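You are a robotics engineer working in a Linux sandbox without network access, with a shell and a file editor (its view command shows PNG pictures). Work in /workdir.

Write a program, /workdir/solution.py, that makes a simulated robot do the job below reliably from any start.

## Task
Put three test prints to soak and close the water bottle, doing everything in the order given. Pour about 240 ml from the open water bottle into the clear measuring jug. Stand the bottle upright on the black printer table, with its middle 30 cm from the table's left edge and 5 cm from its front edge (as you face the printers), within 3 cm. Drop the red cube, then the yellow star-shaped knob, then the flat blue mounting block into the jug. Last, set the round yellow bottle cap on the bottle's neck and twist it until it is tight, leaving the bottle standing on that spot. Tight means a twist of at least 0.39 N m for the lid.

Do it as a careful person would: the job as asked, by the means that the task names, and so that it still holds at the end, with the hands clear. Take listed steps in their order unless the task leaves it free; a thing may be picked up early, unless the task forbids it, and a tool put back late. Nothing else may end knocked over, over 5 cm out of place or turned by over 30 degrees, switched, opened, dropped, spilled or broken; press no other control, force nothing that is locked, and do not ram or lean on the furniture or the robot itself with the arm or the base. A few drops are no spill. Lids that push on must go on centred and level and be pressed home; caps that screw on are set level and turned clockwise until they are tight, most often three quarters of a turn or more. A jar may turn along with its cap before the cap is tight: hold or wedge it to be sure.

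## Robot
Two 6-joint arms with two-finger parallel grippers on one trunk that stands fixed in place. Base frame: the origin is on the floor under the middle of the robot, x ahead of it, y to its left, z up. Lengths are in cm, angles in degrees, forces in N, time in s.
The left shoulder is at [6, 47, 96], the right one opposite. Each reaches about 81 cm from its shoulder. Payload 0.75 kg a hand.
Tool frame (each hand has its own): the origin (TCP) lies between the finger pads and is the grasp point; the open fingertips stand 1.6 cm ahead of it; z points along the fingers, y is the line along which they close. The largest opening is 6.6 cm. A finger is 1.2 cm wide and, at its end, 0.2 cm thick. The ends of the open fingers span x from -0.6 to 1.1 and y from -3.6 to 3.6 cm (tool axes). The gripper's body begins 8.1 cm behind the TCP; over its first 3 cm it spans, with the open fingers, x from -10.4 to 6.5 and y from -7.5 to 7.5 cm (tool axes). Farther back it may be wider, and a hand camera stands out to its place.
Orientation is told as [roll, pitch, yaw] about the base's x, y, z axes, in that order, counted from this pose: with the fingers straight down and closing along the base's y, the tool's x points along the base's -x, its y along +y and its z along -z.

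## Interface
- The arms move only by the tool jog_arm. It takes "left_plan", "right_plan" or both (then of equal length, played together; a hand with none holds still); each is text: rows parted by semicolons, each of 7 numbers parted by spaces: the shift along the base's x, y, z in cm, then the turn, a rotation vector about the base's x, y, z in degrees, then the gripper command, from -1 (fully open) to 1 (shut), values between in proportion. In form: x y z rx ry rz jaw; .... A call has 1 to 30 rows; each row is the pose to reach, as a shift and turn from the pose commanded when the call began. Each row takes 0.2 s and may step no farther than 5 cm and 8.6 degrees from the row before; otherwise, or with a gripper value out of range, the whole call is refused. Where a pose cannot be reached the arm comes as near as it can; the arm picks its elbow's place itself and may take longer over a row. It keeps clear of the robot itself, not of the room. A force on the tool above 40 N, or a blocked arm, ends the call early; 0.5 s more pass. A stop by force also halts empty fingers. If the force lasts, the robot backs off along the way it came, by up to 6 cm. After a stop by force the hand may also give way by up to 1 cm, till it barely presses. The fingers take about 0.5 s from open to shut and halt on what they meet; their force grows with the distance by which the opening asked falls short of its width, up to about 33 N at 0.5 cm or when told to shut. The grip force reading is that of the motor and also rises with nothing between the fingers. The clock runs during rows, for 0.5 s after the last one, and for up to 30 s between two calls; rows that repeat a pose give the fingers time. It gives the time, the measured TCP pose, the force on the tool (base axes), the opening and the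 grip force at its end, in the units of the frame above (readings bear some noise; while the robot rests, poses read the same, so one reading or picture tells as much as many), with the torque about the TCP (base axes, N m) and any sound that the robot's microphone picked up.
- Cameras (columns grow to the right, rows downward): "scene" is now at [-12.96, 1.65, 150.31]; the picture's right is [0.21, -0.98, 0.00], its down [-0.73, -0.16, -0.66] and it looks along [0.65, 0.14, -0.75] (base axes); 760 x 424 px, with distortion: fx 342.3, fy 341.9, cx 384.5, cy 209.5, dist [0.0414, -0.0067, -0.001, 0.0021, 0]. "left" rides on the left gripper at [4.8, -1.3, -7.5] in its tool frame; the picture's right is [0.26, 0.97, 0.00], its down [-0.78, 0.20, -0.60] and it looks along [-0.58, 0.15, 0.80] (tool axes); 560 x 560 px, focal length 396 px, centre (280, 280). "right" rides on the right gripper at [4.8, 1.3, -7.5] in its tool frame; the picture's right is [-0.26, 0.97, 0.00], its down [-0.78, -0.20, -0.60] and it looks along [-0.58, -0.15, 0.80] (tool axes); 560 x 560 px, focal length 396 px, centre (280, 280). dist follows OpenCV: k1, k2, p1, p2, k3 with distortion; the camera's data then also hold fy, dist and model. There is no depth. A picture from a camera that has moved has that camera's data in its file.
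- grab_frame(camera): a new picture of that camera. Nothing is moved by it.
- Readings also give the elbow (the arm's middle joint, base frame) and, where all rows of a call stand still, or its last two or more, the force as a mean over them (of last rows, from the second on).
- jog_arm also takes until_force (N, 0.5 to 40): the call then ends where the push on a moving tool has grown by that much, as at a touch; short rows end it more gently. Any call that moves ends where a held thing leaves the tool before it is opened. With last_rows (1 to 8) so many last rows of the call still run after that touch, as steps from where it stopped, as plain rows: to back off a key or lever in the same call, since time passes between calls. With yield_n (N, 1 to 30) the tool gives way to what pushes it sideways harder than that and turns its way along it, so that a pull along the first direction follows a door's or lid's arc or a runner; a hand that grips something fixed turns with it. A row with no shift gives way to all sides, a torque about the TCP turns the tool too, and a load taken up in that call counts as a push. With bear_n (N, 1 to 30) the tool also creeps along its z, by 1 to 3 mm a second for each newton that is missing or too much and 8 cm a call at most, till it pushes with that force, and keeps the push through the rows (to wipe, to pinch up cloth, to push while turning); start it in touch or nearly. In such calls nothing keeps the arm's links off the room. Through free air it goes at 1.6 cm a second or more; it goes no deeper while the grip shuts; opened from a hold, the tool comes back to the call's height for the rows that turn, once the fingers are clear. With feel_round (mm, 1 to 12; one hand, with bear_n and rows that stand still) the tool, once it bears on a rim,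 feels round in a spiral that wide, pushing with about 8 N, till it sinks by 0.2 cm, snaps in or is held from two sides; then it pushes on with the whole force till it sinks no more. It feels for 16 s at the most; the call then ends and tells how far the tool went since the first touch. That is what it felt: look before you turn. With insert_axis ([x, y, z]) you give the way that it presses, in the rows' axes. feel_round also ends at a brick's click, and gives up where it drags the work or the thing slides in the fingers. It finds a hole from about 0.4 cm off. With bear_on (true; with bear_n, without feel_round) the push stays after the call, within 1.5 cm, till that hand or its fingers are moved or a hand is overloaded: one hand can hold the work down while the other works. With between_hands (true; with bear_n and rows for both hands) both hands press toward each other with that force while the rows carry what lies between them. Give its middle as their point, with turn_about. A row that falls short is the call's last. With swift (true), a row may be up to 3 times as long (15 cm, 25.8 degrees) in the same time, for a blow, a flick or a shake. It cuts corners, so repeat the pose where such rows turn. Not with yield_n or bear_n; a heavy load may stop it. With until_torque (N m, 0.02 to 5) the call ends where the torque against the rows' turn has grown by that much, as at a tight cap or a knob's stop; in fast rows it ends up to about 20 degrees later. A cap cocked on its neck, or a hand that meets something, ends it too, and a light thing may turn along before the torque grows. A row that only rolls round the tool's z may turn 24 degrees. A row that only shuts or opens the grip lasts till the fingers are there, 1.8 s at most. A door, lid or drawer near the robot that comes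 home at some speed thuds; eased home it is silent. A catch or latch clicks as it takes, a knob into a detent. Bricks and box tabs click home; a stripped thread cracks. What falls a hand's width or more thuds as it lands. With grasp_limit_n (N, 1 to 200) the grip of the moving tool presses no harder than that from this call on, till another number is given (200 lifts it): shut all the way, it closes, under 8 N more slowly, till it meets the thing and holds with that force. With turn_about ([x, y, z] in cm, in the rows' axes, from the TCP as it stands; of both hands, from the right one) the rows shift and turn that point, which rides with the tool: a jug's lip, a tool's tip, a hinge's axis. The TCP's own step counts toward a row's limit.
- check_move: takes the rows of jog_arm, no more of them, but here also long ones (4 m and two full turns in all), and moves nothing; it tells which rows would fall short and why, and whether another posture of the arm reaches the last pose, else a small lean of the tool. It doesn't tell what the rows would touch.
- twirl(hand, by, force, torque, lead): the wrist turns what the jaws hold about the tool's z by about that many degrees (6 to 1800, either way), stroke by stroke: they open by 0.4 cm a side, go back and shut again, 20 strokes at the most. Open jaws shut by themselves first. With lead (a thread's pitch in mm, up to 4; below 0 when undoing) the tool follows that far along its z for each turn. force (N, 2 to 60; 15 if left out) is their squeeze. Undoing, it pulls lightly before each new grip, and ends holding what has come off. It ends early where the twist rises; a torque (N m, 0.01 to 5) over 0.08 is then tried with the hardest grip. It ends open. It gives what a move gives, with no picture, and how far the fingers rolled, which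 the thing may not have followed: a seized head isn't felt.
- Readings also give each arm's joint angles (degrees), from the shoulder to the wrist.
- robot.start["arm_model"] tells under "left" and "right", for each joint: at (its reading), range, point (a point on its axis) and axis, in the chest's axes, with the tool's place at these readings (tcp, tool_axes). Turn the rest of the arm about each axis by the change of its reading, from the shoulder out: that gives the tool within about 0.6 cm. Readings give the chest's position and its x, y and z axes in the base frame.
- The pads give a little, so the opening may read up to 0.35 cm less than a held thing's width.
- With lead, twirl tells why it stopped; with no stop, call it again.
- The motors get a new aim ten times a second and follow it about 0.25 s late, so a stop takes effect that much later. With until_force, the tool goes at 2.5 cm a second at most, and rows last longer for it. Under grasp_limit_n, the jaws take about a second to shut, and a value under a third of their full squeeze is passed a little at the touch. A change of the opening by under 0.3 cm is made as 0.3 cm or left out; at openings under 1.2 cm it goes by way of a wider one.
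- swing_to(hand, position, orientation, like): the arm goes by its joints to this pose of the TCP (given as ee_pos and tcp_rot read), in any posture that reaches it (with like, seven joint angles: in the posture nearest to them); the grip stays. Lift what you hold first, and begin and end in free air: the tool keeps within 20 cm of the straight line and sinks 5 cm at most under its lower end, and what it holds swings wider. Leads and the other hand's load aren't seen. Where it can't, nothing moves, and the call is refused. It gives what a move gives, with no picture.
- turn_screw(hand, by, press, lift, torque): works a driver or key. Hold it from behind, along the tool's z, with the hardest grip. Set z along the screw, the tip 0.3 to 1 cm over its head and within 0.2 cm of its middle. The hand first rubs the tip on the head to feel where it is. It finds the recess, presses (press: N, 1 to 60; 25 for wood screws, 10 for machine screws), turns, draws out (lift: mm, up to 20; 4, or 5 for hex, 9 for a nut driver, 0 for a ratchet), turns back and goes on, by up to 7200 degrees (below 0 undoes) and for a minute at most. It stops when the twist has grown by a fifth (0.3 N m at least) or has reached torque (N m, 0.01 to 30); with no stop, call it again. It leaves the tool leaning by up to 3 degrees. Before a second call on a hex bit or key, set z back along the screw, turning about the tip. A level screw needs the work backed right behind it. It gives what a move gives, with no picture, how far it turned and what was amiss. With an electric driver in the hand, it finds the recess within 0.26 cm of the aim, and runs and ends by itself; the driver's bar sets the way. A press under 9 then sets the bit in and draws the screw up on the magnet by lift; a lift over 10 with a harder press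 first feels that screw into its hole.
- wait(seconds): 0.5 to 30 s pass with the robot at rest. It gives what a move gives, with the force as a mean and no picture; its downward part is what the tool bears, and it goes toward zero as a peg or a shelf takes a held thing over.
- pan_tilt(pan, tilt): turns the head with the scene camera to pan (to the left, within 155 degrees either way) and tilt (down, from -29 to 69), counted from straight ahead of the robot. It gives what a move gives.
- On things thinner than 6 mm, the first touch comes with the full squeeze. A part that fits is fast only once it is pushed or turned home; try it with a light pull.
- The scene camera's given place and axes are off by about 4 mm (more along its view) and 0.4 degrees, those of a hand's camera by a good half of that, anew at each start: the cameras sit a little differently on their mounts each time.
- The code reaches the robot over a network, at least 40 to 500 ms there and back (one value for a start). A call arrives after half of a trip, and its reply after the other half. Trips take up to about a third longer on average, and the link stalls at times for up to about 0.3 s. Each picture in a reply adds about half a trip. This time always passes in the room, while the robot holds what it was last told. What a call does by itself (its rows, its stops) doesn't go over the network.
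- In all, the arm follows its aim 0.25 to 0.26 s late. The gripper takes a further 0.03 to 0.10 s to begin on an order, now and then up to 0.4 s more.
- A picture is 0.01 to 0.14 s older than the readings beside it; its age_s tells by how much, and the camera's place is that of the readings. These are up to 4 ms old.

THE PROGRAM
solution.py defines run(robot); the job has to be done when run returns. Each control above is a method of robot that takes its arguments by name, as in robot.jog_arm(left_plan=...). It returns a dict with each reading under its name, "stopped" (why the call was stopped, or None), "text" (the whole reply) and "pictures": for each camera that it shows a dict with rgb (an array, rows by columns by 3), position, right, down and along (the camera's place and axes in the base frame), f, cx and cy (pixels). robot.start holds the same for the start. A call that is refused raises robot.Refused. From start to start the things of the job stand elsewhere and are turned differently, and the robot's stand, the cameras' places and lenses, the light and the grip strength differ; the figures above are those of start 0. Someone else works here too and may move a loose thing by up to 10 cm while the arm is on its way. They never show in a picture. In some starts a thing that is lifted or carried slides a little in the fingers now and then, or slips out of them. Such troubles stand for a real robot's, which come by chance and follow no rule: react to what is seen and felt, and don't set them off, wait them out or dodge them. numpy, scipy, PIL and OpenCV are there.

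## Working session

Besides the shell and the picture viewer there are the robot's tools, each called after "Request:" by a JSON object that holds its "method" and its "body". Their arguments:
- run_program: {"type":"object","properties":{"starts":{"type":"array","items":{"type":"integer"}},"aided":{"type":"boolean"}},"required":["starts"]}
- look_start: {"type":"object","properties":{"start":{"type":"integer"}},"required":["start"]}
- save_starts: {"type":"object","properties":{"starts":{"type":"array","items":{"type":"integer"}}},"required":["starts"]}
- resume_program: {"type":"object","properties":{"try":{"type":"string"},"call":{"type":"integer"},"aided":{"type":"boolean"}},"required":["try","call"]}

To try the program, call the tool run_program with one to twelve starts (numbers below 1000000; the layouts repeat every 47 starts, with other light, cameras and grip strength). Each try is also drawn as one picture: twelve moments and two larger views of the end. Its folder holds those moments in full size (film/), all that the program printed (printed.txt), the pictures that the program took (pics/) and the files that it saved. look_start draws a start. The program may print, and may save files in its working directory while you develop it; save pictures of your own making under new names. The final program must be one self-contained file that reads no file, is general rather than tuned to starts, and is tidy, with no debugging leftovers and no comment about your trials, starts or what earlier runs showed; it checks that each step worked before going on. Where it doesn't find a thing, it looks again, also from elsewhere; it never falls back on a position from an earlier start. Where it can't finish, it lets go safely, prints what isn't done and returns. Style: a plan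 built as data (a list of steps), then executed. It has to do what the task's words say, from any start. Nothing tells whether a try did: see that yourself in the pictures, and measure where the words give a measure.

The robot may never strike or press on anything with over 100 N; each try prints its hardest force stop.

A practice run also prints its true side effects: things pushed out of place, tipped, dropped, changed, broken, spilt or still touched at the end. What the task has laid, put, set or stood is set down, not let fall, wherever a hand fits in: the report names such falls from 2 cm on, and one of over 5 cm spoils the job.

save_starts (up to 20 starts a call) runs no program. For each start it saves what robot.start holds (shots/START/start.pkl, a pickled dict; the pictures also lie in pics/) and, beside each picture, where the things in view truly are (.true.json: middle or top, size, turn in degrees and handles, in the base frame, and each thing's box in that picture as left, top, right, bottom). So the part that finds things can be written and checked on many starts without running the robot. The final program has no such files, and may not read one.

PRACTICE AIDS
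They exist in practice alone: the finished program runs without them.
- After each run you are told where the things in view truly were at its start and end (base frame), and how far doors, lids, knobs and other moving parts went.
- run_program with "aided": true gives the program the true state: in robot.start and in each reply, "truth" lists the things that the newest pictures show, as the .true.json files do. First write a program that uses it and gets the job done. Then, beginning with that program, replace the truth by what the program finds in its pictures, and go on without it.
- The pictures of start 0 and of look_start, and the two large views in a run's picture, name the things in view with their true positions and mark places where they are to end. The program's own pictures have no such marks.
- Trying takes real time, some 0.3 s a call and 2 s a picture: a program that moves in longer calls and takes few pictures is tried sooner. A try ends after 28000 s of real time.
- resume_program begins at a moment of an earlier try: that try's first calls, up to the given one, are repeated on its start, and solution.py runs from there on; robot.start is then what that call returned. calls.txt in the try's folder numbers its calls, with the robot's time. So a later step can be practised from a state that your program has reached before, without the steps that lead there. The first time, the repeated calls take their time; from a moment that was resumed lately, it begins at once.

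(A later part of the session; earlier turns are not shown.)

```bash
cd /workdir; cat src/g_job.py src/f_gauge.py
```

```text
# ---------------------------------------------------------------- the job

# Hand poses (x, y, z, heading, dip, roll) from which the table is surveyed, and where the hands wait.
SURVEY = {
    "left": [(40, 28, 106, -100, 40, 140), (40, 2, 106, -60, 60, -150), (28, 24, 108, -70, 30, -120),
             (38, 30, 104, 10, 100, 100), (40, 22, 106, 30, 120, 100), (30, 14, 106, -60, 80, 0),
             (14, 2, 106, 20, 70, 40), (18, 16, 108, 10, 40, 120)],
    "right": [(38, -30, 106, 100, 30, 100), (40, -28, 104, 90, 70, -70), (36, -18, 104, 40, 110, -40),
              (32, 2, 110, 80, 60, 150), (30, -8, 106, 70, 80, 20), (16, -2, 108, -20, 30, -130),
              (18, -24, 106, 20, 40, -120), (24, -30, 104, -20, 60, -120)]}
PARKED = {"left": (20, 36, 112, -30, 80, 0), "right": (20, -36, 112, 30, 80, 0)}
# What the hands keep out of until the room is known.
UNSURVEYED = [Box((20, -100, 0), (200, 100, 99)), Box((62, -100, 0), (200, 100, 200)),
              Box((-50, -100, 0), (20, 100, 90))]

Way = namedtuple("Way", "number joints room cost")


class Workplace:
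    """Moving about and looking."""

    def __init__(self, robot):
        self.robot, self.room, self.scene = robot, None, None
        self.placed, self.doubts = [], []
        self.arms = {hand: Arm(robot, hand) for hand in HANDS}
        self.left, self.right = self.arms["left"], self.arms["right"]

    def other(self, arm):
        return self.right if arm is self.left else self.left

    def obstacles(self, arm, *without):
        other = self.other(arm)
        standing = self.room.obstacles(*without) if self.room else UNSURVEYED
        return standing + [Balls(*arm_balls(other, other.joints, other.opening))]

    def go(self, arm, joints):
        """Takes a free way to a posture, slowly where it is narrow."""
        obstacles = self.obstacles(arm)
        path = free_way(arm, joints, obstacles)
        room = ndimage.minimum_filter1d(clearance(arm, path, obstacles, arm.opening), 5)
        arm.follow(path, np.clip(0.7 * room, 1, 4), 7)

    def park(self, arm):
        self.go(arm, arm.posture(np.array(PARKED[arm.name])))

    def back_out(self, arm, distance=5.0):
        """Draws the hand straight out from among the things, in the direction with the most room."""
        tcp, axes = arm.pose
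        ways = [arm.line(tcp + distance * unit(share * UP - (1 - share) * axes[:, 2]), axes)
                for share in (0.1, 0.3, 0.5, 0.7, 1)]
        ways = [way for way in ways if way is not None]
        rooms = [np.minimum(clearance(arm, way, self.obstacles(arm), arm.opening), 2) for way in ways]
        if ways:
            arm.follow(ways[np.argmax([3 * room.min() + room.mean() for room in rooms])], 0.8)

    def best_way(self, arm, places, turns, cost, handled=(), opening=MAX_OPENING, least=0.4, plenty=2.0, bends=(1, -1)):
        """Of many ways (axis 0), each a short list of poses (axis 1), the cheapest that the arm can go."""
        joints = np.concatenate([arm.chain.inverse(places, turns, bent) for bent in bends])
        opening = np.tile(np.broadcast_to(opening, places.shape[:2]), (len(bends), 1))
        travel = np.abs(joints[:, 0] - arm.joints).max(1) / 100 + (joints[:, 0, 4] * arm.bent < 0)
        strain = 3.0 * ~arm.workable(joints, 15).all(1) + np.maximum(EASY_ELBOW - joints[..., 2].min(1), 0) / 5
        cost = np.tile(cost, len(bends)) + travel + strain
        smooth = np.abs(np.diff(joints, axis=1, prepend=joints[:, :1])).max((1, 2)) < 70
        ways = np.flatnonzero(arm.workable(joints, 7).all(1) & smooth)
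        obstacles, handled, best = self.obstacles(arm, *handled), self.room.bodies(handled), Way(0, None, 0.0, np.inf)
        for batch in np.array_split(ways[np.argsort(cost[ways])], len(ways) // 100 + 1):
            if not len(batch) or cost[batch[0]] > best.cost:
                break
            room = clearance(arm, joints[batch], obstacles, opening[batch], handled).min(1)
            cramped = 10 * np.maximum(plenty - room, 0) + 30 * np.maximum(0.4 - room, 0)
            total = np.where(room > least, cost[batch] + cramped, np.inf)
            if total.min() < best.cost:
                at = total.argmin()
                best = Way(batch[at] % len(places), joints[batch[at]], room[at], total[at])
        if best.joints is None:
            raise Trouble(f"the {arm.name} hand has no room")
        return best

    def aim_camera(self, arm, points, eyes, cost):
        """Moves the hand's camera to one of these places, so that it sees the points past the fingers."""
        which, roll, raised = grid(np.arange(len(eyes)), np.arange(0, 360, 15), [-20, -12, -4])
        sight = unit(points.mean(0) - eyes[which])
        dip = -np.degrees(np.arcsin(sight[:, 2]))
        turns = tool_axes(heading_of(sight), dip, roll) @ about(0, raised) @ arm.mount[1].T
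        places = eyes[which] - turns @ arm.mount[0]
        hidden = 1 - arm.window.sees(arm.window.project((points - places[:, None]) @ turns)).mean(1)
        way = self.best_way(arm, places[:, None], turns[:, None], cost[which] + 30 * hidden, least=1.5, plenty=3)
        self.go(arm, way.joints[0])
        arm.rest(1.0)

    def look(self, camera):
        """A view in which the arms and what they hold are marked as hidden."""
        if camera == "scene":
            view = View(camera, self.robot.grab_frame(camera=camera)["pictures"][camera])
            view.place, view.axes = self.scene or view.told
        else:
            view = self.arms[camera].look()
        for arm in self.arms.values():
            centres, radii = arm_balls(arm, arm.joints, arm.opening)
            shown = len(arm.load) if arm.name == camera else None
            view.cover_balls(centres[:shown], radii[:shown])
        log("view", view)
        return view

    def tour(self, arms):
        """Views of the table from all round. Once the room is known, each tour looks from other places."""
        views = []
        for arm in arms:
            chance = np.random.default_rng(int(arm.time))
            arm.grip(MAX_OPENING)
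            for pose in SURVEY[arm.name]:
                postures = arm.posture(np.array([pose]))
                if self.room:
                    postures = arm.posture(pose + scatter(chance, 30, np.array([3, 3, 1, 5, 5, 5])))
                    postures = postures[arm.workable(postures, 10) & (postures[:, 2] > EASY_ELBOW)]
                    postures = postures[clearance(arm, postures, self.obstacles(arm), MAX_OPENING) > 3]
                if len(postures):
                    self.go(arm, postures[0])
                    arm.rest()
                    views.append(self.look(arm.name))
            self.park(arm)
        return views

    def search(self, name, views):
        """The best fit on the table that is neither in the jug nor more like another thing."""
        region = self.room.spot(0, 58)[:2], self.room.spot(26, 0)[:2]
        for found in OUTLINES[name].candidates(views, region, self.room.corner[2]):
            in_jug = name != "jug" and "jug" in self.room.things and norm(found.foot - self.place_of("jug")) < 5
            mistaken = name in LOOK_ALIKE and OUTLINES[LOOK_ALIKE[name]].fit(views, found.foot).quality > found.quality
            if not in_jug and not mistaken:
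                return found
        return NOT_FOUND

    def find_things(self, views):
        for name in OUTLINES:
            if self.holder(name) or name in self.placed:
                continue
            found = self.search(name, views)
            log("found", name, found)
            if found.quality > RECOGNISED[name]:
                self.room.things[name] = found[:2]
            elif name in PRINTS and "jug" in self.room.things and floats(name, views, self.place_of("jug")):
                self.placed.append(name)

    def holder(self, name):
        return next((arm for arm in self.arms.values() if arm.held and arm.held.name == name), None)

    def place_of(self, name):
        if name not in self.room.things:
            raise Trouble(f"the {name} is not found")
        return self.room.things[name][0]

    def check_places(self, *names):
        """Makes sure that these things are where they were. One that is merely not recognised is doubted only once."""
        views = [self.look(camera) for camera in ("scene", *HANDS)]
        for name in names:
            outline, foot = OUTLINES[name], self.place_of(name)
            fits = [outline.fit([view], foot) for view in views if outline.parts[0].share_seen(view, foot) > 0.7]
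            log("check", name, [np.array([norm(fit.foot - foot), fit.quality]) for fit in fits])
            if any(fit.quality > RECOGNISED[name] and norm(fit.foot - foot) < 1.4 for fit in fits):
                continue
            found = self.search(name, views)
            log("   search", name, found.foot - foot, found.quality)
            elsewhere = found.quality > 1.5 * RECOGNISED[name] and norm(found.foot - foot) > 1.4
            doubted = any(norm(foot - place) < 0.7 and kind >= elsewhere for place, kind in self.doubts)
            if (elsewhere or fits) and not doubted:
                self.doubts.append((foot, elsewhere))
                raise Trouble(f"the {name} is not seen where it was")

    def survey(self):
        """Calibrates the arms on the table's pattern, and finds the table and the things."""
        for arm in self.arms.values():
            arm.learn_mount(self.robot.start)
            self.park(arm)
        self.robot.pan_tilt(pan=0, tilt=50)
        views = [self.look("scene"), *self.tour(self.arms.values())]
        points = calibrate(self.arms, views)
        self.scene = views[0].place, views[0].axes
        self.room = Room(*find_corner(views, np.median(points[:, 2])))
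        log("corner", self.room.corner, self.room.heading)
        self.find_things(views[1:])
        for name in OUTLINES:
            self.place_of(name)
# ---------------------------------------------------------------- measuring

# What the bottle can hold (ml) at a tilt (degrees).
TILTS = np.arange(70, 104, 2)
KEPT = np.array([474, 463, 448, 428, 401, 364, 321, 275, 228, 182, 136, 94, 57, 28, 13, 5, 0])


def jug_bore(height):
    return 4.74 + 0.07 * height


def water_in_jug(empty, view, foot):
    """Millilitres in the jug: the picture differs from the empty one up to the far edge of the water."""
    heights = np.arange(-0.6, 6, 0.025)
    wall = level(heading_of(foot - view.place) + np.arange(-60, 61, 1.5))
    wall = foot + jug_bore(heights)[:, None, None] * wall + heights[:, None, None] * UP
    before, after = (v.sample(np.log(cv2.GaussianBlur(v.rgb.astype(np.float32), (0, 0), 0.8) + 10), v.project(wall))
                     for v in (empty, view))
    after -= np.median((after - before)[heights > 4.5], (0, 1))
    lightest, darkest = ndimage.maximum_filter(before, (9, 3, 1)), ndimage.minimum_filter(before, (9, 3, 1))
    change = np.maximum(after - lightest, darkest - after)
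    change = ramp(change.max(-1), 0.02, 0.08)[:, view.sees(view.project(wall)).all(0)]
    fading = np.exp(-np.arange(30) / 20)
    steps = np.convolve(change.mean(1), np.r_[-fading[::-1], fading] / fading.sum(), "valid")
    if not steps.max() > 0.2:
        return 0.0
    depth = max(heights[steps.argmax() + 30] - 0.4, 0)
    return np.pi * jug_bore(0.35 + depth / 2) ** 2 * depth


class Held:
    """A thing between the fingers, with its foot and its upright axis in the tool frame."""

    MIDDLE, RADII = 1.2, {"cube": 2.4, "knob": 2.6, "mount": 3.2, "cap": 1.7}

    def __init__(self, name, arm, foot):
        tcp, self.axes = arm.pose
        self.name, self.foot, self.upward = name, self.axes.T @ (foot - tcp) * [1, 0, 1], self.axes.T @ UP

    def balls(self):
        return np.array([[*(self.foot + self.MIDDLE * self.upward), self.RADII[self.name]]])


def detail(view, blur):
    """The picture's edges and print at one scale, without its shading."""
    red = np.log(view.rgb[..., 0].astype(np.float32) + 10)
    return np.tanh((cv2.GaussianBlur(red, (0, 0), blur) - cv2.GaussianBlur(red, (0, 0), 2 * blur)) / 0.1)


class HeldBottle(Held):
    """Follows the bottle's place in the fingers by its label."""

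    SLIDE = np.array([0.6, 0.02, 0.3, 2.5, 4, 1.5])    # a likely shift and turn in the tool frame

    def __init__(self, arm, foot):
        super().__init__("bottle", arm, foot)
        self.origin, self.first, self.slide = foot, (self.foot, self.upward), np.zeros(6)
        self.picture = arm.look_at_fingers()
        angle, height = grid(np.arange(-46, 47, 2), np.arange(6, 11.4, 0.07))
        facing = unit(np.cross(self.upward, np.cross(self.picture.place - self.foot, self.upward)))
        self.label = self.foot + height[:, None] * self.upward + 3.2 * turn(angle[:, None] * self.upward) @ facing

    @property
    def mouth(self):
        return self.foot + BOTTLE_PROFILE[-1][0] * self.upward

    def balls(self):
        heights = np.array([1.6, 4, 6.5, 9, 11.5, 13.5, 15.5, 17.5, 19.3, 20.4])
        return np.c_[self.foot + heights[:, None] * self.upward, np.interp(heights, *np.array(BOTTLE_PROFILE).T) + 0.1]

    def tilt(self, axes):
        return np.degrees(np.arccos(min((axes @ self.upward)[2], 1)))

    def upright(self, heading):
        """Tool axes with which the bottle stands upright."""
        ahead = unit(UP - self.upward[2] * self.upward)
        return about(2, heading) @ np.array([ahead, np.cross(self.upward, ahead), self.upward])

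    def update(self, view):
        """Tries slides and turns in the fingers, ever finer, and keeps the best if the label is recognised with it."""
        chance, best = np.random.default_rng(0), self.slide[None]
        for blur, spreads in ((6, (1.5, 1, 0.7, 0.5)), (3, (0.4, 0.3, 0.2, 0.15)), (1.5, (0.1, 0.07, 0.05, 0.03))):
            pattern, image = view.sample(detail(self.picture, blur), view.project(self.label)), detail(view, blur)
            marked = np.argsort(-np.abs(pattern))[:2400:6]
            for spread in spreads:
                fresh = chance.choice(best, 1200) + scatter(chance, 1200, spread * self.SLIDE)
                trials = np.vstack([self.slide, best, fresh])
                moved = self.label[marked] @ turn(trials[:, 3:]).mT + trials[:, None, :3]
                likeness = unit(view.sample(image, view.project(moved)) + 1e-6) @ unit(pattern[marked])
                order = np.argsort(0.01 * norm((trials - self.slide) / self.SLIDE) - likeness)
                best = trials[order[:15]]
        log("slid", best[0], likeness[order[0]])
        if likeness[order[0]] > 0.35:
            self.slide, turned = best[0], turn(best[0, 3:])
            self.foot, self.upward = turned @ self.first[0] + self.slide[:3], turned @ self.first[1]
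```

```bash
cd /workdir; cat src/h_pour.py src/k_run.py
```

```text
# ---------------------------------------------------------------- the bottle

GRIP_HEIGHT = 9.3
CARRY_HEIGHT = 16.5
EASY_REACH = 50.0
FIRM, HARDEST = 25, 200


def around(foot, radius, heights):
    """Points on rings around an upright axis."""
    heading, height = grid(np.arange(0, 360, 30), heights)
    return foot + radius * level(heading) + height[:, None] * UP


class Pouring(Workplace):
    """Taking the bottle, pouring from it and standing it."""

    def __init__(self, robot):
        super().__init__(robot)
        self.fills = []

    def reach_around_bottle(self, arm, natural, bends, lift=0.0):
        """Comes up to the bottle's shoulder and slides the open fingers down around its body."""
        foot = self.place_of("bottle")
        heading, dip = grid(natural + np.arange(-80, 81, 5), [8, 14])
        steps = np.array([(-7, 17.5), (0.5, 17), (0.5, 13), (0.5, GRIP_HEIGHT), (0.5, GRIP_HEIGHT + lift)])
        places = foot + steps[:, :1] * level(heading)[:, None] + steps[:, 1:] * UP
        turns = np.repeat(tool_axes(heading, dip)[:, None], len(steps), 1)
        way = self.best_way(arm, places, turns, dip / 4 + np.abs(heading - natural) / 15, ["bottle"], bends=bends)
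        places, axes, across = places[way.number], turns[way.number, 0], level(heading[way.number] + 90)
        arm.grip(MAX_OPENING)
        self.go(arm, way.joints[0])
        arm.rest()
        seen = OUTLINES["bottle"].fit([self.look(arm.name)], foot)
        log("bottle", heading[way.number], dip[way.number], way.room, seen.foot - foot, seen.quality)
        if seen.quality < RECOGNISED["bottle"] or norm(seen.foot - foot) > 1.2:
            raise Trouble("the bottle is not where it was")
        self.check_places("jug")
        shift = across * (across @ (seen.foot - foot))
        arm.reach(places[1] + shift, axes, within=0.15)
        arm.reach(places[3] + shift, axes, 1.0)
        self.room.things["bottle"] = foot + shift, 0.0

    def grip_bottle(self, arm, force):
        arm.grip(0, force)
        if arm.opening < 4.5:
            raise Trouble("the fingers missed the bottle")

    def leave_bottle(self, arm):
        """Opens the fingers and slides them up to the neck before they draw back."""
        arm.grip(MAX_OPENING)
        tcp, axes = arm.pose
        arm.reach(tcp + 8 * UP, axes, 1.0)
        self.back_out(arm, 7)
        self.park(arm)

    def take_bottle(self):
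        arm = self.right
        if not arm.held:
            self.reach_around_bottle(arm, 20, (-1,), CARRY_HEIGHT)
            self.grip_bottle(arm, FIRM)
            arm.held = HeldBottle(arm, self.room.things.pop("bottle")[0])
        self.raise_bottle()

    def raise_bottle(self):
        """Brings the held bottle upright and higher than the jug."""
        arm, bottle = self.right, self.right.held
        tcp, axes = arm.pose
        upright = bottle.upright(heading_of(axes[:, 2]))
        rise = self.room.corner[2] + CARRY_HEIGHT - (tcp + upright @ bottle.foot)[2]
        arm.reach(tcp + rise * UP, axes, 1.5)
        arm.reach(tcp + rise * UP, upright, 1.5, 4)
        self.check_bottle()

    def carry_to(self, place, axes):
        """Carries the bottle along a line; where the wrist would come straight, it leans back on the way."""
        arm = self.right
        if arm.line(place, axes) is None:
            tcp, now = arm.pose
            halfway = turn(turn_vector(axes @ now.T) / 2) @ now
            arm.reach((tcp + place) / 2, turn(-20 * level(heading_of(halfway[:, 2]) + 90)) @ halfway, 1.5, 4)
        arm.reach(place, axes, 1.5, 4)

    def check_bottle(self):
        arm = self.right
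        if arm.opening < 4:
            raise Trouble("the bottle has slipped out")
        arm.held.update(arm.look_at_fingers())

    def pouring_poses(self, heading, height, tilts):
        """Poses that tip the bottle to the hand's left until its mouth is over the jug."""
        bottle, left = self.right.held, level(heading + 90)
        turns = bottle.upright(heading)[..., None, :, :] @ about(2, -np.append(tilts, 88))
        mouth = self.place_of("jug") + np.multiply.outer(height, UP) - 1.0 * left
        away = 8 * ramp(tilts, 66, 10)[:, None] * UP - 2 * ramp(tilts, 60, 0)[:, None] * left[..., None, :]
        return (mouth - turns[..., -1, :, :] @ bottle.mouth)[..., None, :] + away, turns[..., :-1, :, :]

    def watch_jug(self):
        foot = self.place_of("jug")
        heading, distance, height = grid(np.arange(80, 200, 10), [21, 24], [6.5, 8])
        eyes = foot + distance[:, None] * level(heading) + height[:, None] * UP
        cost = np.abs(heading - 125) / 15 + height + distance / 3
        self.aim_camera(self.left, around(foot, 5.5, [0, 2, 4, 6, 14.5]), eyes, cost)

    def tip_bottle(self, amount, empty):
        """Tips the bottle further, step by step, while the left camera follows the water in the jug.

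        Each level that is read tells how much the bottle held at first. Without a picture of the empty jug
        the tilt alone decides."""
        arm, goal = self.right, 80.0
        for _ in range(10):
            arm.roll(arm.held.tilt(arm.pose[1]) - goal, 0.3 if self.fills else 0.6)
            arm.rest(5)
            self.check_bottle()
            tilt = arm.held.tilt(arm.pose[1])
            kept = np.interp(tilt, TILTS, KEPT)
            seen = water_in_jug(empty, self.look("left"), self.place_of("jug")) if empty else 0
            if seen > 25 and seen + kept < KEPT[0] + 50:
                self.fills.append(seen + kept)
            fill = np.median(self.fills[-3:]) if self.fills else 0
            missing = amount - max(np.clip(seen + kept, fill - 10, fill + 10) - kept, 0)
            log("tilt", np.array([goal, tilt, seen, missing]), np.array(self.fills), arm.pose[0] + arm.pose[1] @ arm.held.mouth - self.place_of("jug"))
            if missing < 6 or tilt > 99:
                break
            goal = min(tilt + 4, 100, np.interp(missing * (0.8 if missing > 45 else 1) - kept, -KEPT, TILTS))
        arm.roll(tilt - 66, 4)
        return amount - missing

    def pour(self, amount):
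        arm = self.right
        self.watch_jug()
        self.take_bottle()
        self.check_places("jug")
        heading, height = grid(np.arange(-50, 71, 5), [18.5, 19.3, 20.1, 21])
        places, turns = self.pouring_poses(heading, height, np.array([0, 25, 50, 66, 82, 98]))
        way = self.best_way(arm, places, turns, np.abs(heading - 10) / 15 + 2 * height, opening=arm.opening,
                            least=0.5, plenty=1.0, bends=(arm.bent,))
        heading, height = heading[way.number], height[way.number]
        log("pour", heading, height, way.room)
        self.carry_to(places[way.number, 0], turns[way.number, 0])
        self.check_places("jug")
        path = arm.track(*self.pouring_poses(heading, height, np.arange(1, 67)), arm.joints)
        if path is None:
            raise Trouble("the bottle cannot be tipped here")
        arm.follow(path, 1.5, 4)
        self.check_bottle()
        arm.reach(*(pose[0] for pose in self.pouring_poses(heading, height, np.array([68]))), 0.5, 1, within=0.4)
        self.check_places("jug")
        empty = None if self.fills else self.look("left")
        poured = self.tip_bottle(amount, empty)
        arm.follow(path[::-1], 1.5, 4)
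        log("poured", poured, empty and water_in_jug(empty, self.look("left"), self.place_of("jug")))
        if poured < 0.9 * amount:
            raise Trouble("too little water is in the jug")
        self.park(self.left)

    def put_bottle(self, spot):
        """Stands the held bottle on a spot; a little off it where that makes the next steps easier."""
        arm, bottle = self.right, self.right.held
        self.check_places(*self.room.things)
        heading, aside, out = grid(np.arange(-40, 91, 5), np.arange(0, 360, 45), [0, 0.8, 1.6])
        feet, turns = spot + out[:, None] * level(aside), bottle.upright(heading)
        places = (feet - turns @ bottle.foot)[:, None] + np.array([CARRY_HEIGHT, 8, 0])[:, None] * UP
        too_far = np.maximum(norm((feet - arm.chain.shoulder)[:, :2]) - EASY_REACH, 0)
        cost = np.abs(heading - 20) / 15 + 6 * out + 9 * too_far
        if "cube" in self.room.things:
            cost += 9 * np.maximum(15 - norm(feet - self.place_of("cube")), 0)
        way = self.best_way(arm, places, np.repeat(turns[:, None], 3, 1), cost, ["table"],
                            plenty=1.2, bends=(arm.bent,))
        places, foot, heading = places[way.number], feet[way.number], heading[way.number]
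        self.carry_to(places[0], turns[way.number])
        self.check_bottle()
        axes = bottle.upright(heading)
        arm.reach(foot - axes @ bottle.foot + 1.5 * UP, axes, 1.5, within=0.3)
        self.check_bottle()
        axes = bottle.upright(heading)
        arm.reach(foot - axes @ bottle.foot - 0.5 * UP, axes, 0.3, 1)
        arm.rest()
        tcp, axes = arm.pose
        log("stood", heading, way.room, tcp + axes @ bottle.foot - spot, bottle.tilt(axes), arm.force)
        arm.held, self.room.things["bottle"] = None, (np.append((tcp + axes @ bottle.foot)[:2], spot[2]), 0.0)
        self.leave_bottle(arm)
        self.check_places("bottle")
# ---------------------------------------------------------------- the plan

class Job(Capping):
    """Carries out steps, and recovers from what goes wrong in them."""

    TRIES = 5

    def free_hand(self, arm):
        """Takes a hand from among the things. What it still holds, it keeps."""
        if arm.held:
            arm.grip(0)
        arm.rest()
        if arm.opening < 0.8:
            arm.held = None
        if self.holder("bottle") is arm:
            self.raise_bottle()
        elif arm.held:
            self.back_out(arm, 7)
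        else:
            arm.grip(arm.opening + 1.5)
            self.back_out(arm, 7)
            self.park(arm)
        arm.renew_command()

    def recover(self):
        """Frees the hands and finds all things anew."""
        for arm in (self.right, self.left):
            self.free_hand(arm)
        self.find_things(self.tour([arm for arm in self.arms.values() if not arm.held]))

    def carry_out(self, step, arguments):
        """Returns whether the step was done."""
        for attempt in range(self.TRIES):
            try:
                if attempt and self.room:
                    self.recover()
                step(self, *arguments)
                return True
            except (Trouble, self.robot.Refused) as trouble:
                print("trouble:", trouble)
        return False

    def let_go(self):
        """Puts down what the hands hold and takes them away."""
        for arm in (self.right, self.left):
            with suppress(Trouble, self.robot.Refused):
                if self.holder("bottle") is arm:
                    self.stand_bottle()
                elif arm.held:
                    self.set_down(arm)
                arm.grip(MAX_OPENING)
                self.back_out(arm, 7)
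                self.park(arm)


PLAN = [
    ("find the table and the things", Job.survey, ()),
    ("make room around the bottle's spot", Job.clear_cap, ()),
    ("pour the water into the jug", Job.pour, (WATER,)),
    ("stand the bottle on its spot", Job.stand_bottle, ()),
    ("drop the red cube into the jug", Job.drop_in_jug, ("cube",)),
    ("drop the yellow knob into the jug", Job.drop_in_jug, ("knob",)),
    ("drop the blue mounting block into the jug", Job.drop_in_jug, ("mount",)),
    ("screw the cap on tight", Job.close_bottle, ()),
    ("leave the bottle on its spot", Job.leave_bottle_on_spot, ()),
]


def run(robot):
    job = Job(robot)
    for number, (words, step, arguments) in enumerate(PLAN):
        if not job.carry_out(step, arguments):
            job.let_go()
            print("not done:", "; ".join(words for words, _, _ in PLAN[number:]))
            return
        log("done", words, job)
    print("all steps are done")
```

```bash
cd /workdir; cat src/c_arm.py src/d_room.py
```

```text
# ---------------------------------------------------------------- the arms

MAX_OPENING = 6.6
STRAIGHT_WRIST = 14.0
STRAIGHT_ELBOW, EASY_ELBOW, FOLDED_ELBOW = 20.0, 50.0, 155.0
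OVER_SHOULDER = 8.0
FRICTION_BAND = np.array([0.25, 1.8, 0.65, 0.5, 0.6, 0.4])
# How far off an arm may be: six joints, the camera's place and axes, the base's place and lean.
ERROR_SPREAD = np.array([1.0, 0.7, 0.7, 3.0, 3.0, 3.0] + [0.2] * 3 + [0.2] * 3 + [0.6, 0.3, 0.1, 0.25, 0.25])
SCENE_SPREAD = np.array([0.5] * 3 + [0.4] * 3)


def finger_outline(side, opening):
    """Corners of one finger in the tool frame."""
    return np.array([[x, side * (opening / 2 + y), z] for z, xs, ys in (
        (1.6, (-0.6, 0.6), (0, 0.3)), (-4.0, (-1.6, 2.0), (0, 3.0)), (-6.0, (-2.0, 2.4), (0, 4.0)))
        for x in xs for y in ys])


class Arm:
    """One arm with its hand camera. Joint angles and poses are the true ones unless called read."""

    def __init__(self, robot, name):
        self.robot, self.name = robot, name
        self.chain = self.nominal = Kinematics(robot.start, name)
        self.errors = np.zeros(len(ERROR_SPREAD))
        self.mount, self.window, self.held = None, None, None
        self.jaw, self.sense, self.interrupted = -1.0, np.zeros(6), False
        self.note(robot.start)
        self.command = self.read.copy()

    def note(self, reply):
        """Takes over the readings of a reply."""
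        name = self.name
        axes = Rotation.from_euler("xyz", reply[name + "_tcp_rot"], degrees=True).as_matrix() @ TOOL_DOWN
        rough = np.array(reply[name + "_joint angles"])[Kinematics.JOINTS]
        self.read = self.nominal.refine(np.array(reply[name + "_ee_pos"]), axes, rough)
        self.opening, self.time = reply[name + "_width"], reply["time_s"]
        self.force, self.torque = np.array(reply[name + "_contact_force"]), np.array(reply[name + "_wrist_torque"])
        return reply

    @property
    def joints(self):
        return self.read + self.errors[:6]

    @property
    def pose(self):
        return self.chain.forward(self.joints)

    @property
    def load(self):
        """Balls (x, y, z, radius) in the tool frame that enclose what the hand holds."""
        return self.held.balls() if self.held else np.zeros((0, 4))

    def learn_mount(self, start):
        model, view = start["arm_model"][self.name], View(self.name, start["pictures"][self.name])
        axes = Rotation.from_matrix(np.array(model["tool_axes"]).T).as_matrix()
        self.mount = axes.T @ (view.place - start[self.name + "_ee_pos"]), axes.T @ view.axes
        self.window = view
        view.place, view.axes = self.mount
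        for side in (-1, 1):
            view.cover(finger_outline(side, MAX_OPENING), 12)

    def camera_pose(self, read, errors):
        tcp, axes = self.nominal.displaced(errors[12:15], errors[15:]).forward(read + errors[:6])
        return tcp + axes @ (self.mount[0] + errors[6:9]), axes @ turn(errors[9:12]) @ self.mount[1]

    def correct(self, errors):
        self.errors, self.chain = errors, self.nominal.displaced(errors[12:15], errors[15:])

    def view_of(self, picture):
        view = View(self.name, picture, opening=self.opening)
        axes = view.axes @ self.mount[1].T
        tcp = view.place - axes @ self.mount[0]
        view.joints = self.nominal.refine(tcp, axes, self.read)
        for side in (-1, 1):
            view.cover(tcp + finger_outline(side, self.opening) @ axes.T, 12)
        view.place, view.axes = self.camera_pose(view.joints, self.errors)
        return view

    def look(self):
        return self.view_of(self.robot.grab_frame(camera=self.name)["pictures"][self.name])

    def look_at_fingers(self):
        """A view whose camera is placed in the tool frame."""
        view = self.look()
        view.place, view.axes = self.mount[0] + self.errors[6:9], turn(self.errors[9:12]) @ self.mount[1]
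        return view

    def rest(self, seconds=0.5):
        return self.note(self.robot.wait(seconds=seconds))

    def jog(self, commands, **options):
        """Plays these commanded joint angles as rows. Returns whether a touch that was asked for ended the move."""
        commands = np.vstack([self.command, commands])
        parts = np.ceil(self.row_cost(commands, 4.6, 8.2) + 1e-9).astype(int)
        commands = np.vstack([np.linspace(a, b, n + 1)[1:] for a, b, n in zip(commands, commands[1:], parts)])
        while len(commands):
            tcp, axes = self.nominal.forward(self.command)
            count = min(30, np.searchsorted(np.cumsum(self.row_cost(np.vstack([self.command, commands]), 99, 170)), 1))
            places, turns = self.nominal.forward(commands[:count])
            rows = np.c_[places - tcp, turn_vector(turns @ axes.T), np.full(count, self.jaw)]
            plan = ";".join(" ".join(f"{value:.3f}" for value in row) for row in rows)
            reply = self.note(self.robot.jog_arm(**{self.name + "_plan": plan}, **options))
            self.command, commands = commands[count - 1], commands[count:]
            if self.was_stopped(reply, "until_force" in options or "until_torque" in options):
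                return True
        return False

    def was_stopped(self, reply, feeling=False):
        if not reply["stopped"] and np.abs(self.command - self.read).max() < 20:
            return False
        self.command, self.sense, self.interrupted = self.read.copy(), np.zeros(6), True
        if not (feeling and reply["stopped"]):
            raise Trouble(f"the {self.name} arm stopped: {reply['stopped'] or 'it fell short'}")
        return True

    def row_cost(self, path, speed, spin):
        """How many rows each step of a path takes at speed cm and spin degrees a row."""
        tcp, axes = self.chain.forward(path)
        return np.maximum(norm(np.diff(tcp, axis=0)) / speed, norm(turn_vector(axes[1:] @ axes[:-1].mT)) / spin)

    def swing(self, joints):
        """Goes to a posture by the joints, which also takes the wrist through its straight position."""
        command = self.compensated([joints])[0]
        tcp, axes = self.nominal.forward(command)
        angles = Rotation.from_matrix(axes @ TOOL_DOWN.T).as_euler("xyz", degrees=True)
        reply = self.note(self.robot.swing_to(hand=self.name, position=tcp.tolist(), orientation=angles.tolist(),
                                              like=np.insert(command, 2, 0).tolist()))
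        self.command, self.interrupted = command, False
        self.was_stopped(reply)

    def renew_command(self):
        """After a stop the commanded pose is known only roughly; a swing sets it outright. To be done in free air."""
        if self.interrupted:
            self.swing(self.joints)

    def compensated(self, path, share=1.0):
        """Commands that make the joints follow a path in spite of their sag and a share of their friction."""
        lead, at, commands = np.clip(self.command - self.read, -5, 5), self.joints, []
        for joints in path:
            moves = np.abs(joints - at) > 0.1
            sense = np.where(moves, np.sign(joints - at), self.sense)
            lead = lead + share * (sense - self.sense) * FRICTION_BAND / 2
            self.sense, at = sense, np.where(moves, joints, at)
            commands.append(joints - self.errors[:6] + lead)
        return np.clip(commands, *self.chain.limits.T)

    def paced(self, path, speed, spin):
        """The path at one posture a row, easing in and out, at most speed cm and spin degrees a row."""
        path = np.vstack([self.joints, path])
        cost = np.maximum(self.row_cost(path, speed, spin), np.abs(np.diff(path, axis=0)).max(1) / 9)
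        along = np.r_[0, np.cumsum(cost + 1e-6)]
        count = int(np.ceil(along[-1] + min(along[-1], 2)))
        pace = np.minimum(1, (np.minimum(np.arange(count), np.arange(count)[::-1]) + 1) / 3)
        return np.array([np.interp(np.cumsum(pace) / pace.sum() * along[-1], along, q) for q in path.T]).T

    def follow(self, path, speed=3.0, spin=6.0, **options):
        """Moves through a dense list of postures, at one speed or one for each."""
        speed = np.broadcast_to(speed, len(path))
        straight = np.flatnonzero(np.abs(np.array(path)[:-1, 4]) < STRAIGHT_WRIST)
        if not len(straight):
            return self.jog(self.compensated(self.paced(path, speed, spin)), **options)
        first = straight[0]
        last = first + np.count_nonzero(straight - np.arange(len(straight)) == first)
        if first:
            self.follow(path[:first], speed[:first], spin)
        self.swing(path[last])
        return last + 1 < len(path) and self.follow(path[last + 1:], speed[last + 1:], spin, **options)

    def settle(self, joints, within=0.15, tries=6):
        """Nudges the arm until the TCP is this near to where the posture puts it; its height counts half."""
        tcp, axes = self.chain.forward(joints)
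        for _ in range(tries):
            place, turned = self.pose
            if norm((place - tcp) * [1, 1, 0.5]) < within and norm(turn_vector(turned @ axes.T)) < 8 * within:
                break
            self.jog(np.repeat(self.compensated([joints], np.array([0.5, 1, 0.5, 0.4, 0.4, 0.4])), 3, 0))

    def grip(self, opening, force=None):
        self.jaw = 1 - 2 * min(opening / MAX_OPENING, 1)
        return self.jog([self.command] * 4, **({"grasp_limit_n": force} if force else {}))

    def posture(self, pose):
        """Joint angles for one or many poses given as x, y, z, heading, dip, roll."""
        return self.chain.inverse(pose[..., :3], tool_axes(*pose[..., 3:].T), 1)

    def line(self, tcp, axes, start=None):
        """Postures along the straight way to a pose; None where the joints cannot go that way."""
        start = self.joints if start is None else start
        place, turned = self.chain.forward(start)
        spin = turn_vector(axes @ turned.T)
        share = np.linspace(0, 1, int(max(norm(tcp - place) / 0.7, norm(spin) / 2)) + 2)[1:, None]
        return self.track(place + share * (tcp - place), turn(share * spin) @ turned, start)

    def track(self, places, turns, start):
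        """Postures for a dense list of poses that begins near a posture; None if there are none."""
        path = self.chain.inverse(places, turns, np.sign(start[4]))
        steps = np.abs(np.diff(np.vstack([start, path]), axis=0))
        return path if self.workable(path).all() and steps.max() < 15 else None

    def regular(self, joints):
        """Whether the elbow is neither stretched nor folded, and the wrist is not over the shoulder."""
        outward = (self.chain.links(joints)[1] - self.chain.shoulder) * level(self.chain.side * joints[..., 0])
        return (joints[..., 2] > STRAIGHT_ELBOW) & (joints[..., 2] < FOLDED_ELBOW) & (outward.sum(-1) > OVER_SHOULDER)

    def workable(self, joints, margin=5.0):
        """Whether postures keep a margin from the joints' ends and from where the arm is singular."""
        low, high = self.chain.limits.T + [[0, 0, STRAIGHT_ELBOW, 0, 0, 0], [0, 0, FOLDED_ELBOW - 180, 0, 0, 0]]
        return (((joints > low + margin) & (joints < high - margin)).all(-1) & self.regular(joints)
                & (np.abs(joints[..., 4]) > STRAIGHT_WRIST + margin / 2))

    @property
    def bent(self):
        return np.sign(self.joints[4])

    def reach(self, tcp, axes, speed=2.0, spin=5.0, within=None, **options):
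        """Moves the tool along a straight line. Returns whether a touch that was asked for ended the move."""
        path = self.line(tcp, axes)
        if path is None:
            raise Trouble(f"the {self.name} arm cannot go straight to {np.round(tcp)}")
        stopped = self.follow(path, speed, spin, **options)
        if within and not stopped:
            self.rest()
            self.settle(path[-1], within)
        return stopped

    def roll(self, angle, spin, **options):
        """Turns the last joint alone, by spin degrees a row. Returns whether a stop that was asked for ended it."""
        step = np.array([0, 0, 0, 0, 0, self.chain.side * angle])
        self.sense[5] = np.sign(step[5])
        return self.jog(self.command + np.linspace(0, 1, int(abs(angle) / spin) + 2)[1:, None] * step, **options)


def between(first, last, step):
    """Postures evenly spaced between two, the last one included."""
    return np.linspace(first, last, int(np.abs(last - first).max() / step) + 2)[1:]


def calibrate(arms, views):
    """Finds the errors of the arms and cameras. Returns points of the table top."""
    size = len(ERROR_SPREAD)
    share = {"left": slice(0, size), "right": slice(size, 2 * size), "scene": slice(2 * size, None)}

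    def model_pose(view, errors):
        own = errors[share[view.name]]
        if view.name == "scene":
            place, axes = view.told
            return place + axes @ own[:3], axes @ turn(own[3:])
        return arms[view.name].camera_pose(view.joints, own)

    errors, points = adjust_bundle(views, model_pose, np.r_[ERROR_SPREAD, ERROR_SPREAD, SCENE_SPREAD])
    for name in HANDS:
        arms[name].correct(errors[share[name]])
    log("errors", errors[:6], errors[size:size + 6])
    return points
# ---------------------------------------------------------------- keeping clear

# Balls (x, y, z, radius) in the tool frame that enclose the shut fingers, and the rest of the hand.
FINGER_BALLS = np.array([(x, side * y, z, r) for side in (-1, 1) for x, y, z, r in (
    (-0.35, 0.15, 1.3, 0.3), (0.35, 0.15, 1.3, 0.3), (-0.4, 0.35, 0.3, 0.45), (0.4, 0.35, 0.3, 0.45),
    (-0.5, 0.7, -1.0, 0.7), (0.6, 0.7, -1.0, 0.7), (-0.6, 1.1, -2.6, 1.1), (0.8, 1.1, -2.6, 1.1),
    (-0.6, 1.6, -4.6, 1.6), (1.0, 1.6, -4.6, 1.6), (0.0, 2.0, -6.8, 2.3))])
HAND_BALLS = np.array([(x, y, -9.6, 1.9) for x in (-1.6, 1.6) for y in (-5.8, -3, 0, 3, 5.8)]
                      + [(4.8, -1.3, -8.5, 2.0), (4.8, 1.3, -8.5, 2.0), (-8.2, 0, -11.5, 3.3), (-4, 0, -13, 2.5),
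                         (0, 0, -13.5, 3.8), (0, 0, -17, 3.5), (0, 0, -20, 3.5)])


def arm_balls(arm, joints, opening):
    """Centres and radii of balls that enclose the load, fingers, hand and forearm, for one posture or many."""
    elbow, wrist, _, tcp, axes = arm.chain.links(joints)
    balls = np.vstack([arm.load, FINGER_BALLS, HAND_BALLS])
    spread = np.r_[np.zeros(len(arm.load)), np.sign(FINGER_BALLS[:, 1]) / 2, np.zeros(len(HAND_BALLS))]
    local = balls[:, :3] + np.multiply.outer(opening, np.outer(spread, [0, 1, 0]))
    share = np.linspace(0, 1, 6)[:-1, None]
    centres = [tcp[..., None, :] + local @ axes.mT, elbow[..., None, :] + share * (wrist - elbow)[..., None, :]]
    return np.concatenate(centres, -2), np.r_[balls[:, 3], np.full(len(share), 4.0)]


class Box:
    def __init__(self, low, high, origin=np.zeros(3), heading=0.0):
        low, high = np.array(low, float), np.array(high, float)
        self.axes, self.half = about(2, heading), (high - low) / 2
        self.middle = origin + self.axes @ (high + low) / 2

    def distance(self, points):
        beyond = np.abs((points - self.middle) @ self.axes) - self.half
        return norm(np.maximum(beyond, 0)) + np.minimum(beyond.max(-1), 0)


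class Round:
    """An upright body of revolution; its profile lists (height, radius) from the foot up."""

    def __init__(self, foot, profile, hollow=False):
        self.foot, self.profile, self.hollow = foot, np.array(profile, float), hollow

    def distance(self, points):
        height = points[..., 2] - self.foot[2]
        aside = norm(points[..., :2] - self.foot[:2]) - np.interp(height, *self.profile.T)
        aside, above = np.abs(aside) if self.hollow else aside, height - self.profile[-1, 0]
        return np.where(above > 0, np.hypot(above, np.maximum(aside, 0)), np.maximum(aside, above))


class Balls:
    def __init__(self, centres, radii):
        self.centres, self.radii = centres, radii

    def distance(self, points):
        squares = (points ** 2).sum(-1)[..., None] + (self.centres ** 2).sum(-1) - 2 * points @ self.centres.T
        return (np.sqrt(np.maximum(squares, 0)) - self.radii).min(-1)


def gaps(arm, joints, obstacles, opening, handled=()):
    """Distances from each of the arm's balls to each obstacle. The fingers and their load may touch what is handled."""
    centres, radii = arm_balls(arm, joints, opening)
    bodies_from = [(body, 0) for body in obstacles] + [(body, len(arm.load) + len(FINGER_BALLS)) for body in handled]
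    return np.concatenate([body.distance(centres[..., first:, :]) - radii[first:] for body, first in bodies_from], -1)


def clearance(arm, joints, obstacles, opening, handled=()):
    return gaps(arm, joints, obstacles, opening, handled).min(-1)


def free_way(arm, goal, obstacles, margin=2.0):
    """Postures from the present one to the goal that keep clear of the obstacles; two random trees find detours."""
    ends, chance = np.array([arm.joints, goal]), np.random.default_rng(int(arm.time))
    gaps_at_ends = gaps(arm, ends, obstacles, arm.opening) - 0.2

    def keeps_room(path):
        """Near an end that is narrow, less room is enough; but no gap may close that is open there."""
        eased = (gaps_at_ends + 0.04 * np.abs(path[:, None] - ends).max(-1)[..., None]).min(1)
        needed = np.where(np.abs(path[:, 4]) < STRAIGHT_WRIST, 2.5 * margin, np.minimum(margin, eased.min(1)))
        return (gaps(arm, path, obstacles, arm.opening) > np.maximum(needed[:, None], np.minimum(eased, 0.3))).all()

    def clear(first, last):
        path = between(first, last, 1.0)
        return arm.regular(path[np.abs(path - ends[0]).max(1) > 5]).all() and keeps_room(path[::8]) and keeps_room(path)

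    def nearest(tree, joints):
        return tree[norm((np.array([branch[-1] for branch in tree]) - joints) * [3, 3, 2, 1, 1, 0.5]).argmin()]

    stops, trees = list(ends) if clear(*ends) else None, ([[ends[0]]], [[ends[1]]])
    for count in range(0 if stops else 4000):
        grown, other = trees[count % 2], trees[1 - count % 2]
        aim = ends[0] + chance.uniform() * (ends[1] - ends[0]) + chance.normal(size=6) * min(15 + count / 20, 50)
        branch = nearest(grown, aim - [0, 10, 10, 0, 0, 0])
        step = np.clip(aim - [0, 10, 10, 0, 0, 0], *(arm.chain.limits + [6, -6]).T) - branch[-1]
        stop = branch[-1] + step * min(1, chance.uniform(5, 40) / np.abs(step).max())
        if clear(branch[-1], stop):
            grown.append(branch + [stop])
            if clear(stop, nearest(other, stop)[-1]):
                stops = (grown[-1] + nearest(other, stop)[::-1])[::1 - 2 * (count % 2)]
                break
    if not stops:
        raise Trouble(f"no free way for the {arm.name} arm")
    path, at = [], 0
    while at < len(stops) - 1:
        last = next(i for i in range(len(stops) - 1, at, -1) if i == at + 1 or clear(stops[at], stops[i]))
        path, at = path + list(between(stops[at], stops[last], 2.0)), last


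BOTTLE_PROFILE = [(0, 3.2), (13.5, 3.2), (19, 1.4), (19.4, 1.65), (21.3, 1.65)]
JUG_HEIGHT = 14.5


def bodies(name, foot, heading):
    """The obstacles that a thing makes."""
    if name == "bottle":
        return [Round(foot, BOTTLE_PROFILE)]
    if name == "jug":
        return [Round(foot, [(0, 4.95), (JUG_HEIGHT + 0.1, 5.95)], hollow=True),
                Box((5.5, -0.9, 3), (10.3, 0.9, 13.6), foot, heading),      # handle
                Box((-7.2, -1.5, 11.5), (-5.6, 1.5, 14.6), foot, heading)]  # spout
    if name == "cube":
        return [Box((-1.5, -1.5, 0), (1.5, 1.5, 3), foot, heading)]
    if name == "mount":
        return [Box((-2.5, -2, 0), (2.5, 2, 1.2), foot, heading), Round(foot, [(0, 0.9), (2.7, 0.9)])]
    if name == "knob":
        return [Round(foot, [(0, 2.4), (1.3, 2.4), (1.4, 0.9), (2.6, 0.9)])]
    return [Round(foot, [(0, 1.6), (1.3, 1.6)])]


class Room:
    """The furniture around the table's front left corner, and where each thing was last seen."""

    FURNITURE = [
        ((21, -33.5, 8.2), (70, -6, 9.6)), ((29, -36, 0), (70, 0, 8.2)),      # small printer: bed, base
        ((20, -22, 0), (70, -12.5, 8.2)), ((18, -20.2, 0), (22, -15.5, 6.8)),  # its rail, belt knob and cable
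        ((24, -48, 0), (70, -33, 8)), ((36, -200, 0), (70, 2, 70)),           # its display; both gantries
        ((0, -200, 0), (70, -57.5, 9.6)), ((27, -70, 0), (70, -52, 40)),      # large printer: bed, upright
        ((14, 14, -76), (80, 90, 2)), ((22, 22, 0), (80, 90, 30)),            # cart with the spool dryer
        ((1.4, -41.2, 0), (8.8, -36.4, 2)), ((5.3, -51.3, 0), (13.3, -41.3, 2.7)),      # other prints
        ((17.2, -39.8, 0), (18.3, -38.4, 0.5)), ((21.8, -22.7, 0), (23.8, -21.2, 0.6))]  # scraps of filament
    PLATFORM = Box((-60, -100, 0), (17.5, 100, 83.5))

    def __init__(self, corner, heading):
        self.corner, self.heading, self.things = corner, heading, {}
        self.table = Box((0, -200, -76), (100, 0, 0), corner, heading)
        self.furniture = [self.PLATFORM] + [Box(*box, corner, heading) for box in self.FURNITURE]

    def spot(self, from_front, from_left):
        return (self.corner + np.multiply.outer(from_front, level(self.heading))
                + np.multiply.outer(from_left, level(self.heading - 90)))

    def bodies(self, names):
        return [body for name in names
                for body in ([self.table] if name == "table" else bodies(name, *self.things[name]))]

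    def obstacles(self, *without):
        return self.furniture + self.bodies(name for name in ["table", *self.things] if name not in without)
```

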